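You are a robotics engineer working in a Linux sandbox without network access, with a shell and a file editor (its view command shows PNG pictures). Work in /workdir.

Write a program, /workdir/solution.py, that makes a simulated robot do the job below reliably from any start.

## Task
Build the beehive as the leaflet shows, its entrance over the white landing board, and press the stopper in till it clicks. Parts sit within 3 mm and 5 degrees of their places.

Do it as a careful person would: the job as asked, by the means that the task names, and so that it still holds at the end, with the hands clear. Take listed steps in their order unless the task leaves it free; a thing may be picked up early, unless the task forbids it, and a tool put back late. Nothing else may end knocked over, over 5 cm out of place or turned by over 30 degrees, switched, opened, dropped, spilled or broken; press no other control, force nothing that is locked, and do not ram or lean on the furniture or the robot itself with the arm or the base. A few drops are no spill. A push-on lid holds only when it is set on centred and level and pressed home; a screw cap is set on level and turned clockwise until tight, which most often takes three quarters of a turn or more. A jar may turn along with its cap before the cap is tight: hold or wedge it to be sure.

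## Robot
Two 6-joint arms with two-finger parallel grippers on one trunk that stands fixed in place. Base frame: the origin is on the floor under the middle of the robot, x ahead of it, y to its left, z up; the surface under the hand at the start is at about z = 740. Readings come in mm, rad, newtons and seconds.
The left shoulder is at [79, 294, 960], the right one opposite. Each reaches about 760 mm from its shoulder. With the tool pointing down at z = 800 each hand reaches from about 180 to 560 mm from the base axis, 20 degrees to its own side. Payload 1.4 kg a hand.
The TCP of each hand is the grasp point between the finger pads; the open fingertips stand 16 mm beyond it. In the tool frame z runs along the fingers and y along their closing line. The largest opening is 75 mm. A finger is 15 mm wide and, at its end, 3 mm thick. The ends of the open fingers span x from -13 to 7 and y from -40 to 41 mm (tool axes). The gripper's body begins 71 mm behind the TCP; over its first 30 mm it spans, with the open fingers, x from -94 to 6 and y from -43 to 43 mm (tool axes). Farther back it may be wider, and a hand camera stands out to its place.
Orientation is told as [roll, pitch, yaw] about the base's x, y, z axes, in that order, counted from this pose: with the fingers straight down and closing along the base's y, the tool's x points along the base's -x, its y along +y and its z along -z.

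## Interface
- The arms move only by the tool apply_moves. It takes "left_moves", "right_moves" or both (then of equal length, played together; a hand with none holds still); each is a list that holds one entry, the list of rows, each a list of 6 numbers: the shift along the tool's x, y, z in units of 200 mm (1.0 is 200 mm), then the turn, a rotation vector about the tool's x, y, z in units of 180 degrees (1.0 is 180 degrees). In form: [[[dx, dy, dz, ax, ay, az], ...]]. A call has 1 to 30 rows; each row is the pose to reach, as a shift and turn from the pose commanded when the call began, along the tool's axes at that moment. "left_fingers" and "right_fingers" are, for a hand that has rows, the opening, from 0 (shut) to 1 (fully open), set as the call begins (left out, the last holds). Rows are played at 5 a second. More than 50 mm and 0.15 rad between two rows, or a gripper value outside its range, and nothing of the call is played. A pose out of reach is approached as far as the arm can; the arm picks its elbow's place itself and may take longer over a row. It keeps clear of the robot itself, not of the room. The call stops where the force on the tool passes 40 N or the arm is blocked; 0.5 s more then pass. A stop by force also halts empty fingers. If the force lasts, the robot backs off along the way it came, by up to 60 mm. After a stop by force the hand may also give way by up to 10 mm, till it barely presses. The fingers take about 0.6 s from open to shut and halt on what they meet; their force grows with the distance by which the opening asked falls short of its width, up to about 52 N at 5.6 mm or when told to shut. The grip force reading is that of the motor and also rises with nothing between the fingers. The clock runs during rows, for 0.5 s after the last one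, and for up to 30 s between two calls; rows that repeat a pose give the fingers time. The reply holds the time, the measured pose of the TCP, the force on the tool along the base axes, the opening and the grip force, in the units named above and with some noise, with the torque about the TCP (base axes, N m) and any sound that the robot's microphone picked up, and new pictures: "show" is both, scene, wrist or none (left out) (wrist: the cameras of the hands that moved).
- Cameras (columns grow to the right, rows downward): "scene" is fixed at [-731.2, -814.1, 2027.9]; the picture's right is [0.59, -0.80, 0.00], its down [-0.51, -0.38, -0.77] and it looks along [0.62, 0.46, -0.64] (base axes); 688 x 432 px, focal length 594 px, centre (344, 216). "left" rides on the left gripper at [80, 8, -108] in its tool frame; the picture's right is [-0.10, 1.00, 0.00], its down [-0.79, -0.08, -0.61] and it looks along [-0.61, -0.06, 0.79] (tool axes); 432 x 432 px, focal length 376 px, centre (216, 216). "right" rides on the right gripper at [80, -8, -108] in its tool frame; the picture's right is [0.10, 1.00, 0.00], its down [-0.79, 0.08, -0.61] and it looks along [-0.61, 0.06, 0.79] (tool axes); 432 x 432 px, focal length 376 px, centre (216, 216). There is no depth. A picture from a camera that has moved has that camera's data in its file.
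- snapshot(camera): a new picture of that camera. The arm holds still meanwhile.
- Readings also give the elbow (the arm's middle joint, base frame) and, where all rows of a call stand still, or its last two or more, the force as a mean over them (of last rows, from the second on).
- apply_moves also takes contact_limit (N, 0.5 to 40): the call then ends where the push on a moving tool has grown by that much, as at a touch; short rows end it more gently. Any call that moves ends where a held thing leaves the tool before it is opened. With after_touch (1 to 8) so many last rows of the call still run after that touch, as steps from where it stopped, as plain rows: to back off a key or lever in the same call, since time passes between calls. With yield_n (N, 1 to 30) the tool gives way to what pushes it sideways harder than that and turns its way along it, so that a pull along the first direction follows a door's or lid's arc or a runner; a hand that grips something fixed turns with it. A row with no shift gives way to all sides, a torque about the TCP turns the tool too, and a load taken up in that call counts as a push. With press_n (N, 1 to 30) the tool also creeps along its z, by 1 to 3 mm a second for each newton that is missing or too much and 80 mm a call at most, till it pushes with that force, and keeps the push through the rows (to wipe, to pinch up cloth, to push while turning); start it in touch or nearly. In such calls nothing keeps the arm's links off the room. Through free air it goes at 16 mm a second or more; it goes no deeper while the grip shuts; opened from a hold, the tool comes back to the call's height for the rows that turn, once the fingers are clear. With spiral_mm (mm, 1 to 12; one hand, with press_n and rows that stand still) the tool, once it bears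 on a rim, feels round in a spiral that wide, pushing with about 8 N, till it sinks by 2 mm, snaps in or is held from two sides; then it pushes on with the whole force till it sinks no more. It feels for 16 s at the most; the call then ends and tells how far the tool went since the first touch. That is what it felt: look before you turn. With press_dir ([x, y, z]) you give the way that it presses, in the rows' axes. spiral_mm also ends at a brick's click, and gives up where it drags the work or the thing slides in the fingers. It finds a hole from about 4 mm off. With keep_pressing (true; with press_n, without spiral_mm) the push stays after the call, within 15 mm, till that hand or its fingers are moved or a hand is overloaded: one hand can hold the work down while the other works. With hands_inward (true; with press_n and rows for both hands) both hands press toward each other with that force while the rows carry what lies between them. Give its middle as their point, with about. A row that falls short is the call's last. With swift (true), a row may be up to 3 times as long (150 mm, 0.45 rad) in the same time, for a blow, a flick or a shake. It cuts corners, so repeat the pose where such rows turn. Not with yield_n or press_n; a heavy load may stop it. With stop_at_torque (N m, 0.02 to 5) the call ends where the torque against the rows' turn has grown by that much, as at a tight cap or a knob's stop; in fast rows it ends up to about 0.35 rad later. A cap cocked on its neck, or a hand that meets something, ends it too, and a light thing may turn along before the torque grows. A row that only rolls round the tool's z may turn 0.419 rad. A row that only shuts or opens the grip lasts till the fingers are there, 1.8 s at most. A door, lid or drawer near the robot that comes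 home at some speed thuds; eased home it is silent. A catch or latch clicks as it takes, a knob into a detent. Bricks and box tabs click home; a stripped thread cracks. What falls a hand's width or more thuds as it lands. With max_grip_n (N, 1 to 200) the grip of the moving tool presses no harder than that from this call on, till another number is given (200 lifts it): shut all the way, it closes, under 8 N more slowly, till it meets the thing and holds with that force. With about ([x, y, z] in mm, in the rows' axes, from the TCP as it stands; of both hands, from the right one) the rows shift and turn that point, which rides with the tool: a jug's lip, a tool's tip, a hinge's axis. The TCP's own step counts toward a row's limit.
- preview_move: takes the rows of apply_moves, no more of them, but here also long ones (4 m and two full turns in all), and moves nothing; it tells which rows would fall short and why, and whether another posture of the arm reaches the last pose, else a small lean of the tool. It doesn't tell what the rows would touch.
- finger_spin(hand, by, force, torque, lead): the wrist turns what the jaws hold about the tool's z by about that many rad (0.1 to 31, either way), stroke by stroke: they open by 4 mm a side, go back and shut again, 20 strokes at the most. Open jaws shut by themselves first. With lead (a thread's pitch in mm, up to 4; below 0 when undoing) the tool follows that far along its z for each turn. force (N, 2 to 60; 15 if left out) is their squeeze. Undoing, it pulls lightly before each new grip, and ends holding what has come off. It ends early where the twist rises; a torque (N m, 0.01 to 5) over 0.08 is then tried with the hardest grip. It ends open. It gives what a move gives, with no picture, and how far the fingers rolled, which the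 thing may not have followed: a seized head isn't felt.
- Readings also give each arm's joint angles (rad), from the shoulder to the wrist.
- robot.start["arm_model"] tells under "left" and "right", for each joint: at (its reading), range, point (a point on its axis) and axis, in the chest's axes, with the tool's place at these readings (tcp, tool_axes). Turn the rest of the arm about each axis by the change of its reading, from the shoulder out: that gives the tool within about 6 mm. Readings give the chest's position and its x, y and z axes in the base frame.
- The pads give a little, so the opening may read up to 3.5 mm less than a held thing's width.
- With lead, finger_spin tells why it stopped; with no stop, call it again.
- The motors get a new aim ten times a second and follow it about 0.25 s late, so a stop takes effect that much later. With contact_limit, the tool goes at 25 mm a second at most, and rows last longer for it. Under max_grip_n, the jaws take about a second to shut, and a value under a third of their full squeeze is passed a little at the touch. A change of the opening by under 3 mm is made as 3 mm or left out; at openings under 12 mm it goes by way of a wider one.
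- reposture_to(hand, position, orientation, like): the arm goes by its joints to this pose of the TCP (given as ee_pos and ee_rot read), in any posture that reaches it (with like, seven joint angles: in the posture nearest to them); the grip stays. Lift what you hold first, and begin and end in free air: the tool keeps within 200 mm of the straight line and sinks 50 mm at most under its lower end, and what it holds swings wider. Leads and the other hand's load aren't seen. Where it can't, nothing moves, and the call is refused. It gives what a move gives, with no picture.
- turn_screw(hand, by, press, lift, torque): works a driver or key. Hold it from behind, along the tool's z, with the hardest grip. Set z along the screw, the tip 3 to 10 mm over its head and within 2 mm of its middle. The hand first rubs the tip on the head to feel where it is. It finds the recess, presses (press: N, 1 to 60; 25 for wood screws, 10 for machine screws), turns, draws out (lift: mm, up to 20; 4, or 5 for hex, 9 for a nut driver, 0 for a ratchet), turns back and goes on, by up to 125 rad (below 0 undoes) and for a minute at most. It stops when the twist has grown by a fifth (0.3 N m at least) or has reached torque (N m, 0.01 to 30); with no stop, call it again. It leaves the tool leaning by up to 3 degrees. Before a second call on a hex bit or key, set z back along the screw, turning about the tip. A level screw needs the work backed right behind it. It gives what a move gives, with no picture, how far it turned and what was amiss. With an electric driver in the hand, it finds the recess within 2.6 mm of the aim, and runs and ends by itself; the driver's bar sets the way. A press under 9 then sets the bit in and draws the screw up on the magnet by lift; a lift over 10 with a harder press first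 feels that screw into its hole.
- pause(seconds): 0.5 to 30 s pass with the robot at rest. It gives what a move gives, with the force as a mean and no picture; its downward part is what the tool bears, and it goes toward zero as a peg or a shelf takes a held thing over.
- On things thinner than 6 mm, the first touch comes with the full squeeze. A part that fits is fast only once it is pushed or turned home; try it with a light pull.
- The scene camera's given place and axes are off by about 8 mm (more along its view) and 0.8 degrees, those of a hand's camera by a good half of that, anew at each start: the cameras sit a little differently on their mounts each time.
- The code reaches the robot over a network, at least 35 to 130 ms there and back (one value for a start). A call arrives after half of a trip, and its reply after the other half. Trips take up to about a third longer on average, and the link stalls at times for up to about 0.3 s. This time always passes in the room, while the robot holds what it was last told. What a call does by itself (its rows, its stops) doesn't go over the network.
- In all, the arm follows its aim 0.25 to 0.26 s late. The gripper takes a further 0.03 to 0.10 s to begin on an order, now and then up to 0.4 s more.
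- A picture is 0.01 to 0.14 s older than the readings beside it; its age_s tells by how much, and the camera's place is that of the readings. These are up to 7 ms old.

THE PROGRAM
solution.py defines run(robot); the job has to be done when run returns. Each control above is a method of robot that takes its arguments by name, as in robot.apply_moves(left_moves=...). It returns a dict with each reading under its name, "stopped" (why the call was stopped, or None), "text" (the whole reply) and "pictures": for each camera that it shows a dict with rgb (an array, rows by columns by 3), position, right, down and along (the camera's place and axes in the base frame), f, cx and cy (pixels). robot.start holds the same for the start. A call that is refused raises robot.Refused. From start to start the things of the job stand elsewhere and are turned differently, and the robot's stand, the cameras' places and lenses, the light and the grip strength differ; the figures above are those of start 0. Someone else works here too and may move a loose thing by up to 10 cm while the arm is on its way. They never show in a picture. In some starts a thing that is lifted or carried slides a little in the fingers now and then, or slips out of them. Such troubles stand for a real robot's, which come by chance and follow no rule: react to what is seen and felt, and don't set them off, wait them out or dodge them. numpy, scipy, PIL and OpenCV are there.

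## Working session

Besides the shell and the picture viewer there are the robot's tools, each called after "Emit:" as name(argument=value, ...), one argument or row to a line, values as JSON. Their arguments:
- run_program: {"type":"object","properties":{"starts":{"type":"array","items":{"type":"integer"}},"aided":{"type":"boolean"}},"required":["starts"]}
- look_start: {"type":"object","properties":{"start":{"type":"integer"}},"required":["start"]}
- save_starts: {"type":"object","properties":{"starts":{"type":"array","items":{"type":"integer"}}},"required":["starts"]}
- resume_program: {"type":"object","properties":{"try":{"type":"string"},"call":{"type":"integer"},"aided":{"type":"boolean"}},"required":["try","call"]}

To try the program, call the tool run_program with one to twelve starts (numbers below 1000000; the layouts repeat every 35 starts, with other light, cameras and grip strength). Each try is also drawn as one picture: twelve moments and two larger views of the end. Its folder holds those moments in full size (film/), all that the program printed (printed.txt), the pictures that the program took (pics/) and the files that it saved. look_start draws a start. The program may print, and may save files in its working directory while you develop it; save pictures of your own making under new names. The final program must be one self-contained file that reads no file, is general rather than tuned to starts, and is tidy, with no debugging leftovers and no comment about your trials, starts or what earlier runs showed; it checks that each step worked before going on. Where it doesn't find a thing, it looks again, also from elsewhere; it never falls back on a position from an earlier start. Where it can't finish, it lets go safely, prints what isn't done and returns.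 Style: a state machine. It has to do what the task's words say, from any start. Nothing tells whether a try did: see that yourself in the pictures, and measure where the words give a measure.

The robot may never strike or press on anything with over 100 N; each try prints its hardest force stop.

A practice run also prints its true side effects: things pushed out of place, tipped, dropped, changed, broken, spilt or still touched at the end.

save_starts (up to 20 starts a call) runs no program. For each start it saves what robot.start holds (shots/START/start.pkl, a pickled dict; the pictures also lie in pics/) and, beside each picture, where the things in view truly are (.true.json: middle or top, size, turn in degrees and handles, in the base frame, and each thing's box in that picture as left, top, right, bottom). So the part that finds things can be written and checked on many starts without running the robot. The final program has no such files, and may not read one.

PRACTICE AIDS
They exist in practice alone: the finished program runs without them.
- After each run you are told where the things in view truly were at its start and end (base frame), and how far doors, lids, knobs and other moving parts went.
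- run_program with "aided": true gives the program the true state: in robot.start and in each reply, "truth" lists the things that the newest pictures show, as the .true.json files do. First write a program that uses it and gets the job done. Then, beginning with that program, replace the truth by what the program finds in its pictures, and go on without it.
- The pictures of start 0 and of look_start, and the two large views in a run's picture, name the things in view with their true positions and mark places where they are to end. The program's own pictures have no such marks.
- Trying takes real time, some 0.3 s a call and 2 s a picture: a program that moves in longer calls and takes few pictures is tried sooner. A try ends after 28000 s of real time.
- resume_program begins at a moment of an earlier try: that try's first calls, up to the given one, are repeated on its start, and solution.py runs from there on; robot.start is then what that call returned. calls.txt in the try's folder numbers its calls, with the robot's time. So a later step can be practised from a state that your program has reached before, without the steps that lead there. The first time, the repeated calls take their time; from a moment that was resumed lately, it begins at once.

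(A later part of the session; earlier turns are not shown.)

Emit:
run_program(
  starts=[58,59,60,62,63,64,65,66],
  aided=true,
)

```text
start 58: the program ran to its end; ended at 640 s after 252 calls; force stops 0; side effects: none; picture: runs/037_start58/film.png
truly, at the start (base frame, mm): hive floor middle [340.0, 67.0, 759.0], turned -94.0 degrees; yellow nest box middle [352.0, 290.0, 770.0], turned -85.0 degrees; entrance spout middle [503.0, -334.0, 753.0], turned -176.0 degrees; brood divider middle [359.0, -134.0, 752.0], turned -10.0 degrees; green brood box middle [525.0, 279.0, 770.0], turned -94.0 degrees; blue honey box middle [528.0, 498.0, 763.0], turned 165.0 degrees; feeder cup middle [318.0, -228.0, 753.0], turned -139.0 degrees; feeder cup middle [259.0, -171.0, 753.0], turned -159.0 degrees; red hive roof middle [511.0, -136.0, 758.0], turned -91.0 degrees; vent stopper middle [605.0, -389.0, 753.0], turned 104.0 degrees; stopper holder middle [420.0, -345.0, 748.0], turned -90.0 degrees
truly, at the end (base frame, mm): hive floor middle [341.0, 67.0, 759.0], turned -94.0 degrees; yellow nest box middle [356.0, 66.0, 798.0], turned -94.0 degrees; entrance spout middle [284.0, 70.0, 791.0], turned -94.0 degrees; green brood box middle [356.0, 66.0, 848.0], turned -94.0 degrees; blue honey box middle [355.0, 66.0, 891.0], turned 86.0 degrees; red hive roof middle [355.0, 65.0, 922.0], turned -94.0 degrees; vent stopper middle [355.0, 65.0, 924.0], turned 160.0 degrees; stopper holder middle [420.0, -345.0, 748.0], turned -90.0 degrees
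FINISH #250 t=635 
real 1209 cpu 159 sim 639.6 calls 253 pics 129

start 59: the program ran to its end; ended at 559 s after 192 calls; force stops 0; side effects: none; picture: runs/037_start59/film.png
truly, at the start (base frame, mm): hive floor middle [501.0, 82.0, 759.0], turned -180.0 degrees; yellow nest box middle [440.0, 270.0, 770.0], turned -90.0 degrees; entrance spout middle [302.0, -170.0, 753.0], turned 69.0 degrees; brood divider middle [465.0, -216.0, 752.0], turned 174.0 degrees; green brood box middle [616.0, 277.0, 770.0], turned 89.0 degrees; blue honey box middle [447.0, 456.0, 763.0], turned -113.0 degrees; feeder cup middle [495.0, -106.0, 753.0], turned -172.0 degrees; feeder cup middle [656.0, 62.0, 753.0], turned -73.0 degrees; red hive roof middle [623.0, -138.0, 758.0], turned -81.0 degrees; vent stopper middle [367.0, -319.0, 753.0], turned -32.0 degrees; stopper holder middle [520.0, -345.0, 748.0], turned -90.0 degrees
truly, at the end (base frame, mm): hive floor middle [501.0, 82.0, 759.0], turned -180.0 degrees; yellow nest box middle [501.0, 67.0, 798.0], turned -180.0 degrees; entrance spout middle [501.0, 138.0, 791.0], turned -180.0 degrees; brood divider middle [500.0, 66.0, 822.0], turned 180.0 degrees; green brood box middle [501.0, 67.0, 848.0], turned 0.0 degrees; blue honey box middle [500.0, 67.0, 891.0], turned -180.0 degrees; feeder cup middle [476.0, 67.0, 887.0], turned -147.0 degrees; feeder cup middle [656.0, 62.0, 753.0], turned -73.0 degrees; red hive roof middle [623.0, -138.0, 758.0], turned -81.0 degrees; vent stopper middle [367.0, -319.0, 753.0], turned -32.0 degrees; stopper holder middle [520.0, -345.0, 748.0], turned -90.0 degrees
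Not done: the vent stopper is not in its place.
real 1005 cpu 162 sim 558.5 calls 193 pics 100

start 60: the program ran to its end; ended at 428 s after 189 calls; force stops 0; side effects: none; picture: runs/037_start60/film.png
truly, at the start (base frame, mm): hive floor middle [377.0, 63.0, 759.0], turned -90.0 degrees; yellow nest box middle [297.0, 280.0, 770.0], turned -77.0 degrees; entrance spout middle [684.0, -237.0, 753.0], turned 152.0 degrees; brood divider middle [314.0, -266.0, 752.0], turned 73.0 degrees; green brood box middle [474.0, 336.0, 770.0], turned -93.0 degrees; blue honey box middle [468.0, 558.0, 763.0], turned 39.0 degrees; feeder cup middle [546.0, -15.0, 753.0], turned -121.0 degrees; feeder cup middle [578.0, -326.0, 753.0], turned 20.0 degrees; red hive roof middle [495.0, -189.0, 758.0], turned -93.0 degrees; vent stopper middle [484.0, -368.0, 753.0], turned -158.0 degrees; stopper holder middle [420.0, -345.0, 748.0], turned -90.0 degrees; leaflet middle [718.0, 97.0, 873.0], turned -88.0 degrees
truly, at the end (base frame, mm): hive floor middle [377.0, 63.0, 759.0], turned -90.0 degrees; yellow nest box middle [392.0, 62.0, 798.0], turned -90.0 degrees; entrance spout middle [313.0, 61.0, 790.0], turned -87.0 degrees; brood divider middle [314.0, -266.0, 752.0], turned 73.0 degrees; green brood box middle [474.0, 336.0, 770.0], turned -93.0 degrees; blue honey box middle [468.0, 558.0, 763.0], turned 39.0 degrees; feeder cup middle [546.0, -15.0, 753.0], turned -121.0 degrees; feeder cup middle [578.0, -326.0, 753.0], turned 20.0 degrees; red hive roof middle [495.0, -189.0, 758.0], turned -93.0 degrees; vent stopper middle [484.0, -368.0, 753.0], turned -158.0 degrees; stopper holder middle [420.0, -345.0, 748.0], turned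 -90.0 degrees
Not done: the vent stopper is not in its place.
real 707 cpu 74 sim 427.5 calls 190 pics 127

start 62: the program ran to its end; ended at 678 s after 266 calls; force stops 0; side effects: none; picture: runs/037_start62/film.png
truly, at the start (base frame, mm): hive floor middle [429.0, 120.0, 759.0], turned -108.0 degrees; yellow nest box middle [405.0, 321.0, 770.0], turned -180.0 degrees; entrance spout middle [474.0, -429.0, 753.0], turned 109.0 degrees; brood divider middle [324.0, -285.0, 752.0], turned -177.0 degrees; green brood box middle [594.0, 328.0, 770.0], turned -95.0 degrees; blue honey box middle [337.0, 557.0, 763.0], turned 94.0 degrees; feeder cup middle [330.0, -26.0, 753.0], turned 125.0 degrees; feeder cup middle [538.0, -258.0, 753.0], turned -80.0 degrees; red hive roof middle [549.0, -107.0, 758.0], turned 92.0 degrees; vent stopper middle [607.0, -375.0, 753.0], turned 88.0 degrees; stopper holder middle [470.0, -295.0, 748.0], turned -90.0 degrees
truly, at the end (base frame, mm): hive floor middle [429.0, 120.0, 759.0], turned -108.0 degrees; yellow nest box middle [443.0, 115.0, 798.0], turned -108.0 degrees; entrance spout middle [375.0, 137.0, 791.0], turned -107.0 degrees; green brood box middle [442.0, 115.0, 848.0], turned -108.0 degrees; red hive roof middle [441.0, 115.0, 922.0], turned 72.0 degrees; vent stopper middle [441.0, 115.0, 924.0], turned 134.0 degrees; stopper holder middle [470.0, -295.0, 748.0], turned -90.0 degrees
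FINISH #264 t=674 
real 1171 cpu 124 sim 678.1 calls 267 pics 129

start 63: the program ran to its end; ended at 808 s after 303 calls; force stops 0; side effects: none; picture: runs/037_start63/film.png
truly, at the start (base frame, mm): hive floor middle [276.0, 97.0, 759.0], turned -180.0 degrees; yellow nest box middle [339.0, 334.0, 770.0], turned 73.0 degrees; entrance spout middle [233.0, -233.0, 753.0], turned -69.0 degrees; brood divider middle [294.0, -103.0, 752.0], turned 112.0 degrees; green brood box middle [519.0, 321.0, 770.0], turned -87.0 degrees; blue honey box middle [371.0, 542.0, 763.0], turned 12.0 degrees; feeder cup middle [630.0, -304.0, 753.0], turned 174.0 degrees; feeder cup middle [463.0, -371.0, 753.0], turned 79.0 degrees; red hive roof middle [510.0, -83.0, 758.0], turned -90.0 degrees; vent stopper middle [456.0, 66.0, 753.0], turned 178.0 degrees; stopper holder middle [420.0, -295.0, 748.0], turned -90.0 degrees
truly, at the end (base frame, mm): hive floor middle [276.0, 97.0, 759.0], turned -180.0 degrees; yellow nest box middle [276.0, 82.0, 798.0], turned 180.0 degrees; entrance spout middle [276.0, 154.0, 791.0], turned 180.0 degrees; red hive roof middle [276.0, 81.0, 922.0], turned 0.0 degrees; vent stopper middle [276.0, 81.0, 924.0], turned 178.0 degrees; stopper holder middle [420.0, -295.0, 748.0], turned -90.0 degrees
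FINISH #301 t=804 
real 1461 cpu 223 sim 807.8 calls 304 pics 155

start 64: the program ran to its end; ended at 690 s after 272 calls; force stops 0; side effects: none; picture: runs/037_start64/film.png
truly, at the start (base frame, mm): hive floor middle [455.0, 105.0, 759.0], turned -85.0 degrees; yellow nest box middle [294.0, 323.0, 770.0], turned 178.0 degrees; entrance spout middle [651.0, -240.0, 753.0], turned 13.0 degrees; brood divider middle [332.0, -62.0, 752.0], turned 8.0 degrees; green brood box middle [463.0, 347.0, 770.0], turned -100.0 degrees; blue honey box middle [403.0, 564.0, 763.0], turned 132.0 degrees; feeder cup middle [244.0, -154.0, 753.0], turned 159.0 degrees; feeder cup middle [538.0, -373.0, 753.0], turned -169.0 degrees; red hive roof middle [500.0, -132.0, 758.0], turned -89.0 degrees; vent stopper middle [519.0, -262.0, 753.0], turned -115.0 degrees; stopper holder middle [420.0, -295.0, 748.0], turned -90.0 degrees; leaflet middle [730.0, 22.0, 873.0], turned -93.0 degrees
truly, at the end (base frame, mm): hive floor middle [455.0, 105.0, 759.0], turned -85.0 degrees; yellow nest box middle [470.0, 107.0, 798.0], turned -85.0 degrees; entrance spout middle [398.0, 101.0, 791.0], turned -85.0 degrees; green brood box middle [470.0, 107.0, 848.0], turned -85.0 degrees; blue honey box middle [469.0, 106.0, 891.0], turned 95.0 degrees; red hive roof middle [469.0, 106.0, 922.0], turned -85.0 degrees; vent stopper middle [469.0, 106.0, 924.0], turned -64.0 degrees; stopper holder middle [420.0, -295.0, 748.0], turned -90.0 degrees
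FINISH #270 t=686 
real 1262 cpu 131 sim 690.1 calls 273 pics 136

start 65: the program ran to its end; ended at 687 s after 266 calls; force stops 0; side effects: none; picture: runs/037_start65/film.png
truly, at the start (base frame, mm): hive floor middle [442.0, 160.0, 759.0], turned -99.0 degrees; yellow nest box middle [331.0, 413.0, 770.0], turned 92.0 degrees; entrance spout middle [376.0, -370.0, 753.0], turned -2.0 degrees; brood divider middle [270.0, -45.0, 752.0], turned -76.0 degrees; green brood box middle [528.0, 363.0, 770.0], turned -89.0 degrees; blue honey box middle [365.0, 622.0, 763.0], turned 22.0 degrees; feeder cup middle [451.0, -171.0, 753.0], turned 123.0 degrees; feeder cup middle [369.0, -35.0, 753.0], turned -97.0 degrees; red hive roof middle [505.0, -35.0, 758.0], turned -90.0 degrees; vent stopper middle [309.0, -257.0, 753.0], turned 118.0 degrees; stopper holder middle [420.0, -245.0, 748.0], turned -90.0 degrees
truly, at the end (base frame, mm): hive floor middle [442.0, 160.0, 759.0], turned -99.0 degrees; yellow nest box middle [457.0, 158.0, 798.0], turned -99.0 degrees; green brood box middle [457.0, 158.0, 848.0], turned -99.0 degrees; blue honey box middle [456.0, 158.0, 891.0], turned -99.0 degrees; red hive roof middle [456.0, 158.0, 922.0], turned -98.0 degrees; vent stopper middle [456.0, 158.0, 924.0], turned 160.0 degrees; stopper holder middle [420.0, -245.0, 748.0], turned -90.0 degrees
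FINISH #264 t=683 
real 1230 cpu 121 sim 687.3 calls 267 pics 136

start 66: the program ran to its end; ended at 681 s after 271 calls; force stops 0; side effects: none; picture: runs/037_start66/film.png
truly, at the start (base frame, mm): hive floor middle [453.0, 71.0, 759.0], turned -96.0 degrees; yellow nest box middle [360.0, 308.0, 770.0], turned -98.0 degrees; entrance spout middle [379.0, -388.0, 753.0], turned 100.0 degrees; brood divider middle [353.0, -242.0, 752.0], turned -27.0 degrees; green brood box middle [569.0, 297.0, 770.0], turned -89.0 degrees; blue honey box middle [499.0, 523.0, 763.0], turned 119.0 degrees; feeder cup middle [487.0, -445.0, 753.0], turned -129.0 degrees; feeder cup middle [541.0, -304.0, 753.0], turned 25.0 degrees; red hive roof middle [533.0, -137.0, 758.0], turned -101.0 degrees; vent stopper middle [580.0, -403.0, 753.0], turned 28.0 degrees; stopper holder middle [470.0, -345.0, 748.0], turned -90.0 degrees
truly, at the end (base frame, mm): hive floor middle [454.0, 71.0, 759.0], turned -96.0 degrees; yellow nest box middle [468.0, 69.0, 798.0], turned -96.0 degrees; entrance spout middle [397.0, 77.0, 791.0], turned -96.0 degrees; green brood box middle [468.0, 69.0, 848.0], turned -96.0 degrees; blue honey box middle [467.0, 69.0, 891.0], turned 84.0 degrees; red hive roof middle [467.0, 68.0, 922.0], turned -96.0 degrees; vent stopper middle [467.0, 68.0, 924.0], turned 84.0 degrees; stopper holder middle [470.0, -345.0, 748.0], turned -90.0 degrees
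FINISH #269 t=677 
real 1183 cpu 129 sim 681.1 calls 272 pics 137
```

```bash
cd /workdir/runs; cat ../dev/inject.txt; awk '/feeder cup is in its place/{f=1} f' 037_start59/out.txt | cut -c1-170 | head -50
```

```text
yellow green blue roof
524 s: the feeder cup is in its place.
CHOOSE #190 t=524 
  plan cost 14.4 left tilt 48 hold 0 to seat
APPROACH #190 t=524 feeder cup
  tight path -11.7 room -5.0 False
CHOOSE #190 t=524 
  plan cost 16.1 left tilt 48 hold 0 to seat
APPROACH #190 t=524 feeder cup
  tight path -11.7 room -5.0 False
CHOOSE #190 t=524 
  plan cost 17.8 left tilt 48 hold 0 to seat
APPROACH #190 t=524 feeder cup
  tight path -11.7 room -5.0 False
CHOOSE #190 t=524 
  plan cost 19.5 left tilt 48 hold 0 to seat
APPROACH #190 t=524 feeder cup
  tight path -11.7 room -5.0 False
CHOOSE #190 t=524 
  plan cost 21.2 left tilt 48 hold 0 to seat
APPROACH #190 t=524 feeder cup
  tight path -11.7 room -5.0 False
CHOOSE #190 t=524 
  plan cost 22.9 left tilt 48 hold 0 to seat
APPROACH #190 t=524 feeder cup
  tight path -11.7 room -5.0 False
CHOOSE #190 t=524 
  plan cost 24.6 left tilt 48 hold 0 to seat
APPROACH #190 t=524 feeder cup
  tight path -11.7 room -5.0 False
CHOOSE #190 t=524 
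  plan cost 26.3 left tilt 48 hold 0 to seat
APPROACH #190 t=524 feeder cup
  tight path -11.7 room -5.0 False
CHOOSE #190 t=524 
  plan cost 28.0 left tilt 48 hold 0 to seat
APPROACH #190 t=524 feeder cup
  tight path -11.7 room -5.0 False
CHOOSE #190 t=524 
  plan cost 29.7 left tilt 48 hold 0 to seat
APPROACH #190 t=524 feeder cup
  tight path -11.7 room -5.0 False
CHOOSE #190 t=524 
  plan cost 31.4 left tilt 48 hold 0 to seat
APPROACH #190 t=524 feeder cup
  tight path -11.7 room -5.0 False
CHOOSE #190 t=524 
  plan cost 33.1 left tilt 48 hold 0 to seat
APPROACH #190 t=524 feeder cup
  tight path -11.7 room -5.0 False
CHOOSE #190 t=524 
```

```bash
cd /workdir/runs; awk '/nest box is in its place/{f=1} f' 037_start60/out.txt | cut -c1-170 | head -75
```

```text
133 s: the yellow nest box is in its place.
CHOOSE #47 t=133 
  plan cost 20.6 right tilt 42 hold 4 to [ 330.9 -125.5]
APPROACH #47 t=133 entrance spout
  seen SEEN [10.7  1.4 -0.  -0.  -0.   1. ]
  seen SEEN [ 4.8 -0.7  0.  -0.  -0.  -0.5]
GRASP #56 t=159 
  off grip SEEN [ 3.3 -2.4  3.2  0.1  0.3 -0. ]
  in hand SEEN 38.5 [ 0.1  0.1  0.  -0.5  0.1  0. ]
CARRY #58 t=163 
ALIGN #59 t=168 
  align  S None [-5.3  1.8  4.6  0.1 -0.2  0.4] +- [2.2 1.9 0.4] 
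INSERT #61 t=172 
RELEASE #62 t=174 
CHOOSE #65 t=179 
  plan cost 5.0 right tilt 22 hold 2 to seat
APPROACH #65 t=179 entrance spout
  seen SEEN [ 0.2  0.1  0.1 -0.   0.  -0. ]
  seen SEEN [ 0.3  0.1  0.1 -0.   0.  -0.1]
GRASP #71 t=193 
  off grip SEEN [-0.9  1.3 -0.5 -0.1 -0.1  0. ]
  in hand SEEN 25.2 [-0.5  0.2  0.1 -0.   0.   0.1]
CARRY #73 t=196 
  carried True [0. 0. 0.] SEEN ['S', 'S'] [ 0.1 -0.3 -0.   0.  -0.   0.1]
  allows margin 0.88 room -2.9
ALIGN #74 t=200 
  align  S S [ -0.5 -23.   -0.5  -0.2  -0.4   0.2] +- [0.2 0.6 0.4] | true [  0.  -22.   -0.7] yaw 0 tilt 1
  allows margin 0.89 room -3.5
INSERT #76 t=204 
  mouth [ 0.7 -8.8 -0.1  0.9  0.1 -0.5] | true [ 0.  -8.  -0.7] yaw 0 tilt 2
  home [-0.3 -0.9 -0.2 -0.6 -0.2  0.3] | true [ 0.   1.  -0.7] yaw 0 tilt 1
RELEASE #78 t=210 
CHECK #81 t=215 
  check ['G', 'G', 'G', 'G'] [-0.4 -0.8 -0.2 -0.6 -0.3  0.1] | true [ 0.9 -8.  -2.7] yaw 3 tilt 16
LOST #84 t=223 
CHOOSE #86 t=226 
FIND #86 t=226 
CHOOSE #107 t=267 
FIND #107 t=267 
CHOOSE #126 t=304 
FIND #126 t=304 
CHOOSE #145 t=342 
FIND #145 t=342 
CHOOSE #164 t=378 
FIND #164 t=378 
CHOOSE #187 t=424 
FIND #187 t=424 
Not done: the entrance spout is not in its place.
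Not done: the brood divider is not in its place.
Not done: the green brood box is not in its place.
Not done: the blue honey box is not in its place.
Not done: the feeder cup is not in its place.
Not done: the feeder cup is not in its place.
Not done: the red hive roof is not in its place.
Not done: the vent stopper is not in its place.
real 707 cpu 74 sim 427.5 calls 190 pics 127
```

```bash
cd /workdir; ls; ls dev dev/src; wc -l dev/src/*; cat dev/resume.txt; cat dev/inject.txt; cat dev/stop.txt
```

```text
dev
mk.sh
pics
runs
shots
solution.py
start0
tools_sum.py
dev:
__pycache__
base.py
clean.py
e1.py
ed.py
env.py
g1.pkl
g1.py
g2.py
g3.py
g4.py
g5.py
g6.py
h1.py
h2.py
h3.py
harness.py
inject.txt
k0.py
kin.py
logs.py
mont.py
resume.txt
show.sh
snap.py
sol_034.py
src
src_017
src_020
src_021
src_034
stop.txt
t_a.py
t_cal.py
t_cam.py
t_cam2.py
t_cam3.py
t_cam4.py
t_cam5.py
t_col.py
t_col2.py
t_dims.py
t_disc.py
t_drops.py
t_far.py
t_geo.py
t_held.py
t_look.py
t_m.py
t_paint.py
t_plan.py
t_probe.py
t_probe2.py
t_scene.py
t_settle.py
t_slide.py
t_stance.py
t_tip.py
t_tip2.py
t_y.py
vis0.py
x_fric.py
x_lag.py
x_survey.py

dev/src:
a_geometry.py
b_models.py
c_belief.py
d_arm.py
e_vision.py
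f_scene.py
g_planner.py
h_task.py
   181 dev/src/a_geometry.py
   258 dev/src/b_models.py
    96 dev/src/c_belief.py
   185 dev/src/d_arm.py
   225 dev/src/e_vision.py
   403 dev/src/f_scene.py
   306 dev/src/g_planner.py
   483 dev/src/h_task.py
  2137 total
021_start21
021_start26
021_start7
020_start3
032_start26
032_start56
yellow green blue roof
```

```bash
cd /workdir; cat dev/src/h_task.py
```

```text
# ---------------------------------------------------------------- the job

# Where each hand looks over the table: x, y, z, bearing, tilt in degrees. The first is its place of rest.
SURVEY = {
    "left": ((215, 520, 985, 0.2, 0), (320, 540, 1005, 0.15, 8), (370, 340, 1005, 0, 8),
             (235, 340, 985, 0, -3), (235, 110, 985, -0.1, -3), (350, 110, 1005, -0.1, 8)),
    "right": ((225, -430, 985, 0, -2), (370, -430, 1005, 0, 8), (370, -250, 1005, 0, 8),
              (235, -250, 985, 0, -3), (225, -80, 985, 0.15, -2), (330, -70, 1005, 0.1, 8)),
}
# Offsets of the tries to find a seat's mouth: along the camera's view, where it is least sure, and across.
FEELS = np.array([(0, 0), (0, 0), (-1.7, 0), (1.7, 0), (0, 1.5), (0, -1.5), (-3.2, 0), (3.2, 0)])
PRESS_FORCES = {SPOUT: (4.5,), STOPPER: (14, 20, 25, 30, 35, 39, 43)}
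TOW_FORCE = 0.8
SEAT_PLAY = np.array([0.6, 0.6, 0.15, 0.002, 0.002, 0.007])


class State(enum.Enum):
    SURVEY = "survey"
    CHOOSE = "choose"
    FIND = "find"
    EXAMINE = "examine"
    TOW = "tow"
    APPROACH = "approach"
    GRASP = "grasp"
    CARRY = "carry"
    ALIGN = "align"
    INSERT = "insert"
    PARK = "park"
    RELEASE = "release"
    CHECK = "check"
    PRESS = "press"
    LOST = "lost"
    FINISH = "finish"


# How often one step may come to these states. The hands are empty in all of them.
PATIENCE = {State.FIND: 5, State.EXAMINE: 10, State.TOW: 6, State.APPROACH: 14, State.PRESS: 5}


class Builder:
    """The state machine. Each state is a method that returns the next one."""

    def __init__(self, robot):
        self.scene = Scene(robot)
        self.belief, self.planner = self.scene.belief, Planner(self.scene)
        self.part = self.leg = self.view = None
        self.begin_step()

    def run(self, state=State.SURVEY):
        while state is not None:
            DEBUG and TRACE(self, state)
            self.visits[state] += 1
            if self.visits[state] > PATIENCE.get(state, np.inf):
                state = State.FINISH
            state = getattr(self, state.value)()

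    def begin_step(self):
        self.visits, self.feels = collections.Counter(), 0
        self.grips_tried, self.eyes_tried, self.places_tried = [], [], []

    def steps_left(self):
        return ASSEMBLY[len(self.scene.hive()) - 1:]

    # ---- moves

    @staticmethod
    def post(arm, number):
        *place, bearing, tilt = SURVEY[arm.side][number]
        return solve_joints(arm.root, tool_pose(place, bearing, rad(tilt))) + arm.errors[0]

    def retire(self, arm):
        """Take an arm to its place of rest."""
        for _ in range(3):
            if norm(arm.joints - self.post(arm, 0)) > 0.2:
                arm.follow(self.planner.path(arm, self.post(arm, 0), arm.opening)[0])
                arm.rest()

    def travel(self, arm, joints, opening=None, show=False):
        """Take an arm anywhere, with the other one out of the way. Tells whether it got there."""
        joints = arm.within_limits(joints)
        self.retire(self.scene.other(arm))
        for _ in range(2):
            path, free = self.planner.path(arm, joints, max(arm.opening, opening or 0))
            if not free:
                break
            arm.follow(path, 0.7 if arm.load else 1.0, opening=opening, show=show)
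            if arm.load and not self.holding():
                break
            if norm(arm.joints - joints) < 0.12:
                return True
        return False

    @staticmethod
    def line(arm, tool, count=12):
        """Joint angles along the straight way from where the tool is to a pose."""
        step = as_step(inv(arm.pose) @ tool)
        tools = np.array([arm.pose @ as_pose(share * step) for share in np.linspace(0, 1, count + 1)[1:]])
        return arm.within_limits(arm.solve(tools))

    def reach(self, arm, tool, tolerance=np.inf):
        """Go straight to a pose close by and come to rest there."""
        path = self.line(arm, tool)
        arm.follow(path, 0.35)
        for _ in range(3):
            arm.settle(path[-1], show=True)
            if norm(arm.pose[:3, 3] - tool[:3, 3]) < tolerance:
                break

    def withdraw(self, arm):
        """Draw the fingers up and away, and look at what they leave."""
        arm.follow(self.line(arm, shift(HOVER * upward(arm.pose)) @ arm.pose), 0.35, show=True)
        return self.look(arm)

    def look(self, arm):
        """Study the arm's newest picture. Gives what it tells of the part in hand or in question."""
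        if arm.side not in arm.reply["pictures"]:
            arm.play([arm.aim], show=True)
        if arm.side not in arm.reply["pictures"]:
            return Verdict.HIDDEN
        self.view = self.scene.observe(arm, [self.part, self.scene.top()])
        return self.view.verdicts[self.part]

    def look_at(self, distance, merit=None):
        """Look at where the part is, or was, from a side not yet tried."""
        target = carry(self.part.pose, self.part.shape.bounds()).mean(0)
        arm, joints = self.planner.viewpoint(target, distance, merit, self.eyes_tried)
        if arm is None:
            return Verdict.HIDDEN
        self.eyes_tried.append((chain(arm.parent.pose, joints)[-1] @ arm.camera.local)[:3, 3])
        return self.look(arm) if self.travel(arm, joints, FULL_OPENING, show=True) else Verdict.HIDDEN

    def holding(self):
        return abs(self.leg.arm.opening - self.leg.width + 1) < 5

    def depth(self):
        """How far the part has to travel into the place that it is bound for."""
        return 0 if self.leg.base is WORLD else self.part.kind.depth

    def misplacement(self, goal):
        """The part's shift and turn from a pose, leaving out a turn that makes no difference."""
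        gap = inv(goal) @ self.part.pose
        turns = self.part.kind.turns
        spare = np.round(heading(gap) * turns / (2 * np.pi)) * 2 * np.pi / turns if turns else heading(gap)
        return as_step(gap @ turn(Z, -spare))

    def shortfall(self):
        """How far the part still has to go into its seat."""
        return -self.misplacement(self.leg.goal())[:3] @ self.part.kind.entry

    def tool_for(self, back):
        """The tool's pose that holds the part so far back from its goal."""
        return shift(-back * self.leg.way(self.part.kind)) @ self.leg.goal() @ inv(self.part.local)

    def ease(self, back, force, aside=np.zeros(3), hold=6, **options):
        """Take the part to so far back from its goal with rocking joints, and then push it on."""
        arm, tool = self.leg.arm, shift(aside) @ self.tool_for(back)
        path = self.line(arm, tool, 3 + int(norm(tool[:3, 3] - arm.pose[:3, 3]) / 3))
        pushes = np.r_[np.zeros(len(path)), np.minimum(np.arange(1, hold + 4) / hold, 1)]
        arm.sway(np.vstack([path, [path[-1]] * (hold + 3)]), [1.7] * (len(path) + hold) + [1.3, 0.8, 0],
                 np.outer(pushes, force * self.leg.way(self.part.kind)), **options)

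    # ---- states

    def survey(self):
        """Look over the whole table with both hands."""
        views = []
        for arm in self.scene.arms[::-1]:
            for number, post in enumerate(SURVEY[arm.side]):
                self.travel(arm, self.post(arm, number), FULL_OPENING if post[-1] > 5 else 0, show=True)
                if arm.side in arm.reply["pictures"]:
                    views.append(View(arm))
        present = [(arm.motors, arm.sense) for arm in self.scene.arms]
        self.scene.digest_survey(views)
        for arm, (motors, arm.sense) in zip(self.scene.arms, present):
            arm.arrive(motors)
        return State.CHOOSE

    def choose(self):
        """Pick the next part and plan how to carry it."""
        if not self.steps_left():
            return State.FINISH
        kind, taker, seat = self.steps_left()[0]
        parts = [thing for thing in self.scene.things if thing.kind is kind and not thing.seated]
        for self.part in (self.scene.top(), max(parts, key=lambda thing: (thing.known, thing is self.part))):
            if not self.part.known:
                return State.FIND
            if not self.part.facing_known():
                return State.EXAMINE
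        base = next(thing for thing in self.scene.hive() if thing.kind is taker)
        self.leg = self.planner.first_leg(self.part, base, shift(seat), self.grips_tried)
        if self.leg is None:
            return State.TOW
        DEBUG and print(self.leg.arm.side, 'tilt %.0f' % np.degrees(TILTS[self.leg.choice[1] % len(TILTS)]), 'hold', self.leg.choice[1] // len(TILTS), 'to', 'seat' if self.leg.base else self.leg.place[:2, 3])
        return State.APPROACH

    def find(self):
        """Look round where the part last was, then over the whole table."""
        part, attempt = self.part, self.visits[State.FIND]
        for distance in (300, 330, 250) if part.pose[Z, 3] > 0 else ():
            if self.look_at(distance) is Verdict.SEEN:
                self.eyes_tried = []
                return State.CHOOSE
        for arm in sorted(self.scene.arms, key=lambda arm: (arm.hand > 0) == (part in self.scene.small)):
            for number in range(len(SURVEY[arm.side])):
                aside = np.array([0.15, 0, 0, 0, 0, 0]) * (-1) ** attempt
                self.travel(arm, self.post(arm, number) + aside, FULL_OPENING * (attempt % 2), show=True)
                if self.look(arm) is Verdict.SEEN:
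                    return State.CHOOSE
        part.fallen = not part.seated
        return State.CHOOSE

    def examine(self):
        """Look at a part from where its pegs and its ends show."""
        def ends_on(eye):
            return 3 * abs(unit(carry(inv(self.part.pose), eye[None])[0])[Y])

        self.look_at(260, ends_on)
        return State.CHOOSE

    def tow(self):
        """Draw a part that no grip reaches nearer, with the shut fingertips bearing lightly behind it."""
        part = self.part
        for _ in range(2):
            before, (arm, tools) = part.pose, self.planner.puller(part)
            if arm is None or not self.travel(arm, arm.solve(lift(30) @ tools[0]), 0, show=True):
                part.known = False
                return State.FIND
            if self.look(arm) is not Verdict.SEEN or norm((part.pose - before)[:3, 3]) > 30:
                return State.CHOOSE
        DEBUG and print('  seen', (part.pose - before)[:3, 3])
        self.reach(arm, lift(8) @ shift((part.pose - before)[:3, 3]) @ tools[0])
        if self.look(arm) is not Verdict.GONE and norm((part.pose - before)[:3, 3]) < 12:
            first, last = shift((part.pose - before)[:3, 3]) @ tools
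            for tool in (first, last):
                path = self.line(arm, tool)
                arm.follow(path + arm.give(path[-1], -TOW_FORCE * AXES[Z]), 0.15)
            path = self.line(arm, last @ shift([0, 0, -25]))
            arm.sway(path, [1.5] * len(path))
            self.belief.restart(part, shift((last - first)[:3, 3] * (1, 1, 0)) @ part.pose, ON_TABLE)
            part.fallen = part.kind.core is not None
        self.withdraw(arm)
        return State.CHOOSE

    def approach(self):
        """Bring the open fingers round the part, making sure at each stop that it is still there."""
        arm, part, grip = self.leg.arm, self.part, self.leg.grip
        before, up, confirmed = part.pose, upward(part.pose @ grip), False
        clear = min(((carry(before, part.shape.points) - (before @ grip)[:3, 3]) @ up).max() + 24, HOVER)
        if not self.travel(arm, arm.solve(shift(HOVER * up) @ before @ grip), self.leg.width + OPEN_GAP, show=True):
            self.grips_tried.append(self.leg.choice)
            return State.CHOOSE
        for height in (clear, 0):
            verdict = self.look(arm)
            moved = as_step(inv(before) @ part.pose)
            DEBUG and print('  seen', verdict.name, moved * D6)
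            if not part.known or norm(moved[:3]) > 12 or part.kind.turns and abs(moved[5]) > 0.2:
                return State.CHOOSE
            confirmed = verdict is Verdict.SEEN or confirmed and verdict is Verdict.HIDDEN
            if not (height or confirmed):
                self.grips_tried.append(self.leg.choice)
                part.known = False
                return State.FIND
            if not part.kind.turns:
                self.belief.reframe(part, turn(Z, -moved[5]))
            self.reach(arm, shift(height * up) @ part.pose @ grip, np.inf if height else 2.2)
        return State.GRASP

    def grasp(self):
        """Shut the fingers, lift the part and see how it lies in them."""
        arm, part, grip = self.leg.arm, self.part, self.leg.grip
        self.look(arm)
        between = part.known and norm((part.pose @ grip)[:3, 3] - arm.pose[:3, 3]) < 6
        DEBUG and print('  off grip', self.view.verdicts[part].name, as_step(inv(part.pose @ grip) @ arm.pose) * D6)
        if between:
            arm.set_fingers(0)
        if not (between and self.holding()):
            self.grips_tried.append(self.leg.choice)
            arm.set_fingers(self.leg.width + OPEN_GAP)
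            self.scene.unsettle(part)
            self.withdraw(arm)
            return State.CHOOSE
        self.scene.take(arm, part, grip)
        DEBUG and setattr(self, 'local', part.local)
        overhang = 5 - TRUNK.distance(carry(lift(35) @ part.pose, part.shape.points)).min()
        if overhang > 0:
            arm.follow(self.line(arm, shift([overhang, 0, 2]) @ arm.pose), 0.2)
        arm.follow(self.line(arm, lift(35) @ arm.pose), 0.3, show=True)
        if not self.holding():
            return State.LOST
        verdict, self.feels = self.look(arm), 0
        DEBUG and print('  in hand', verdict.name, arm.opening, as_step(part.local @ inv(self.local)) * D6)
        return State.PARK if verdict is Verdict.AMISS and self.visits[State.PARK] < 2 else State.CARRY

    def carry(self):
        """Take the part over its goal, by way of a place from which to see that the hive is still there."""
        arm, scene, goal = self.leg.arm, self.scene, self.leg.goal()
        hover = lift(30) @ self.tool_for(self.depth() + 8)
        if self.leg.base is WORLD:
            if not self.travel(arm, arm.solve(hover)) and self.holding():
                if self.visits[State.PARK] < 8:
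                    return State.PARK
                arm.follow(self.planner.path(arm, arm.solve(hover), arm.opening)[0], 0.3)
            return State.ALIGN if self.holding() else State.LOST
        lookout = self.planner.lookout(self.view, hover)
        arrived = self.travel(arm, arm.solve(lookout), show=True)
        if not self.holding():
            return State.LOST
        self.look(arm)
        verdicts = [self.view.verdicts.get(thing) for thing in scene.large if thing.seated]
        DEBUG and print('  carried', arrived, (lookout - hover)[:3, 3], self.view.verdicts[self.part].name, [v.name[0] for v in verdicts], as_step(inv(goal) @ self.leg.goal()) * D6)
        if Verdict.SEEN not in verdicts and set(verdicts) != {Verdict.HIDDEN} and self.visits[State.PARK] < 2:
            scene.top().known = False
        if not (arrived and scene.top().known and scene.top().facing_known() and self.planner.allows(self.leg)):
            return State.PARK
        if norm(self.leg.goal()[:3, 3] - goal[:3, 3]) > 15 and self.visits[State.CARRY] < 20:
            return State.CARRY
        if lookout is not hover:
            arrived = self.travel(arm, arm.solve(lift(30) @ self.tool_for(self.depth() + 8)))
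        if not self.holding():
            return State.LOST
        return State.ALIGN if arrived else State.PARK

    def align(self):
        """Hold the part just short of its seat, and measure it and the hive in one picture."""
        arm, kind, back = self.leg.arm, self.part.kind, self.depth() + (6 if self.leg.base is WORLD else 4)
        rise = self.planner.rise_to_see(arm, self.tool_for(back))
        arm.follow(self.line(arm, lift(rise) @ self.tool_for(back)), 0.3)
        for _ in range(4):
            arm.settle(arm.within_limits(arm.solve(lift(rise) @ self.tool_for(back))), show=True)
            if not self.holding():
                return State.LOST
            self.look(arm)
            error = self.misplacement(lift(rise) @ self.leg.goal())
            DEBUG and print('  align', rise or '', self.view.verdicts[self.part].name[0], self.leg.base and self.view.verdicts[self.leg.base].name[0], error * D6, '+-', np.sqrt(np.diag(self.belief.doubt(self.leg.base, self.part)))[:3], TRUTH(self))
            if self.leg.base is WORLD:
                return State.INSERT
            if not self.scene.top().known:
                return State.PARK
            if norm(np.cross(error[:3], kind.entry)) < 2.5 and norm(error[3:]) < 0.02:
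                break
            if norm(error[:3]) > back + 8 or norm(error[3:]) > 0.08:
                arm.follow(self.line(arm, lift(rise + 12) @ self.tool_for(back + 4)), 0.3)
        if rise:
            arm.follow(self.line(arm, self.tool_for(back)), 0.2)
            arm.settle(arm.solve(self.tool_for(back)))
        return State.INSERT if self.planner.allows(self.leg) else State.PARK

    def insert(self):
        """Feel for the seat's mouth with a light push; once the part is in it, take it home."""
        arm, kind = self.leg.arm, self.part.kind
        if self.leg.base is WORLD:
            self.ease(-1, 2 + 10 * kind.mass, hold=2)
            return State.RELEASE
        force, way = 4.0 if kind.entry[Z] else 2.0, self.leg.way(kind)
        across = unit(np.cross(way, arm.pose[:3, 3] - arm.camera.pose[:3, 3]))
        self.ease(kind.depth - 3, force, FEELS[self.feels] @ np.array([np.cross(across, way), across]))
        DEBUG and print('  mouth', self.misplacement(self.leg.goal()) * D6, TRUTH(self))
        if self.holding() and self.shortfall() < kind.depth - 3:
            self.ease(0 if kind.entry[Z] else -2, max(force, 3) + 10 * kind.mass, hold=3, show=True)
            self.look(arm)
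            DEBUG and print('  home', self.misplacement(self.leg.goal()) * D6, TRUTH(self))
            if self.holding() and self.shortfall() < (3 if kind.back is None else kind.depth / 2):
                return State.RELEASE
        if not self.holding():
            return State.LOST
        self.feels += 1
        return State.ALIGN if self.feels < len(FEELS) else State.PARK

    def park(self):
        """Put the held part down on the table, to take it anew."""
        arm = self.leg.arm
        if self.shortfall() < self.depth() + 6 and norm(self.misplacement(self.leg.goal())[:3]) < 30:
            arm.follow(self.line(arm, shift(-self.depth() * self.leg.way(self.part.kind)) @ arm.pose), 0.3)
        self.grips_tried.append(self.leg.choice)
        self.leg = self.planner.parking(self.leg, self.places_tried)
        self.places_tried.append(self.leg.place[:3, 3])
        return State.CARRY

    def release(self):
        """Let go of the part without dragging it."""
        arm, part = self.leg.arm, self.part
        self.belief.rehang(part, self.leg.base)
        arm.load = None
        arm.arrive(arm.motors)
        arm.sway([arm.joints] * 4, [1.2, 1.0, 0.6, 0])
        arm.set_fingers(self.leg.width + RELEASE_GAP)
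        if self.leg.base is WORLD:
            gap = part.pose @ inv(self.leg.place)
            pose = turn(Z, heading(gap)) @ self.leg.place
            pose[:2, 3] = part.pose[:2, 3]
            self.belief.restart(part, pose, ON_TABLE / [5, 5, 1, 1, 1, 3])
            part.fallen = lean(pose) > 0.01
            part.known = not part.fallen
        else:
            self.belief.loosen(part, [1, 1, 1.5, 0.02, 0.02, 0.02])
        self.withdraw(arm)
        return State.CHOOSE if self.leg.base is WORLD else State.CHECK

    def check(self):
        """Measure the released part against its seat."""
        part, kind, leg = self.part, self.part.kind, self.leg
        verdicts, outward = [self.view.verdicts.get(part)], unit(1.5 * AXES[Z] - leg.way(kind))
        while len(verdicts) < 4 and Verdict.SEEN not in verdicts:
            verdicts.append(self.look_at(220, lambda eye: 8 * unit(eye - part.pose[:3, 3]) @ outward))
        error = self.misplacement(leg.goal())
        DEBUG and print('  check', [v.name[0] for v in verdicts], error * D6, TRUTH(self))
        if Verdict.SEEN not in verdicts and Verdict.GONE in verdicts:
            return State.LOST
        aside = norm(np.cross(error[:3], kind.entry))
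        if kind.back is None:
            if self.shortfall() > 3.5 or aside > 4 or norm(error[3:]) * part.shape.radius() > 5:
                self.belief.rehang(part, WORLD)
                part.fallen = True
                return State.CHOOSE
            self.belief.absorb(leg.base, part, part.local @ inv(as_pose(error)), np.diag(SEAT_PLAY ** -2), np.zeros(6))
        elif self.shortfall() > kind.depth - 3 or aside > 6:
            return State.LOST
        elif kind is STOPPER and not any(arm.clicked for arm in self.scene.arms):
            return State.PRESS
        elif kind is SPOUT and self.shortfall() > 1.5 + 0.4 * self.visits[State.PRESS]:
            return State.PRESS
        print(f"{leg.arm.reply['clock']:.0f} s: the {kind.name} is in its place.")
        part.seated, part.fallen = True, False
        self.begin_step()
        for arm in self.scene.arms:
            arm.clicked = False
        return State.CHOOSE

    def press(self):
        """Push the part home with the shut fingertips; the stopper harder and harder, till it clicks."""
        part, way = self.part, self.leg.way(self.part.kind)

        def spot():
            return carry(part.pose, np.array([part.kind.back]))[0]

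        arm, tool = self.planner.pusher(spot(), way, max(PRESS_FORCES[part.kind]))
        if arm is None:
            return State.CHECK
        DEBUG and print('  pusher', arm.side, 'tilt %.0f' % np.degrees(lean(tool @ DOWN)))
        touch = shift(-spot()) @ tool
        if not self.travel(arm, arm.solve(shift(spot() - 15 * way + (0, 0, 30)) @ touch), 0, show=True):
            return State.CHECK
        self.look(arm)
        self.reach(arm, shift(spot() - 12 * way) @ touch)
        self.look(arm)
        self.reach(arm, shift(spot() - 3 * way) @ touch, 1.5)
        joints, pushed = arm.solve(shift(spot() + self.shortfall() * way) @ touch), 0
        for force in PRESS_FORCES[part.kind]:
            whole = arm.sway([joints] * 7, [1.0] * 6 + [0], np.outer(np.r_[np.linspace(pushed, force, 6), force], way))
            pushed = force * whole
            DEBUG and print('  press', force, as_step(inv(shift(spot()) @ touch) @ arm.pose) * D6, arm.reply[arm.side + '_ft_force'])
            if arm.clicked or not whole:
                break
        arm.sway([joints] * 8, [0] * 8, np.outer(np.linspace(pushed, 0, 8), way))
        arm.follow(self.line(arm, shift(spot() - 12 * way) @ touch), 0.3)
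        self.belief.loosen(part, 2 * abs(np.r_[way, 0, 0, 0]))
        self.withdraw(arm)
        return State.CHECK

    def lost(self):
        """The part has left the fingers or its seat: it has to be found again."""
        part, arm = self.part, self.leg.arm
        under = [carry(thing.pose, thing.shape.points)[:, Z].max() for thing in self.scene.large
                 if thing is not part and norm(thing.pose[:2, 3] - part.pose[:2, 3]) < 70]
        self.belief.restart(part, shift([*part.pose[:2, 3], max(under + [TABLE])]), ON_TABLE)
        arm.load, part.known, part.fallen = None, False, True
        arm.arrive(arm.motors)
        arm.set_fingers(self.leg.width + OPEN_GAP)
        self.withdraw(arm)
        return State.CHOOSE

    def finish(self):
        """Take the hands clear, and tell what is left undone."""
        for arm in self.scene.arms:
            self.retire(arm)
        for kind, _, _ in self.steps_left():
            print(f"Not done: the {kind.name} is not in its place.")
        return None


def run(robot):
    Builder(robot).run()
```

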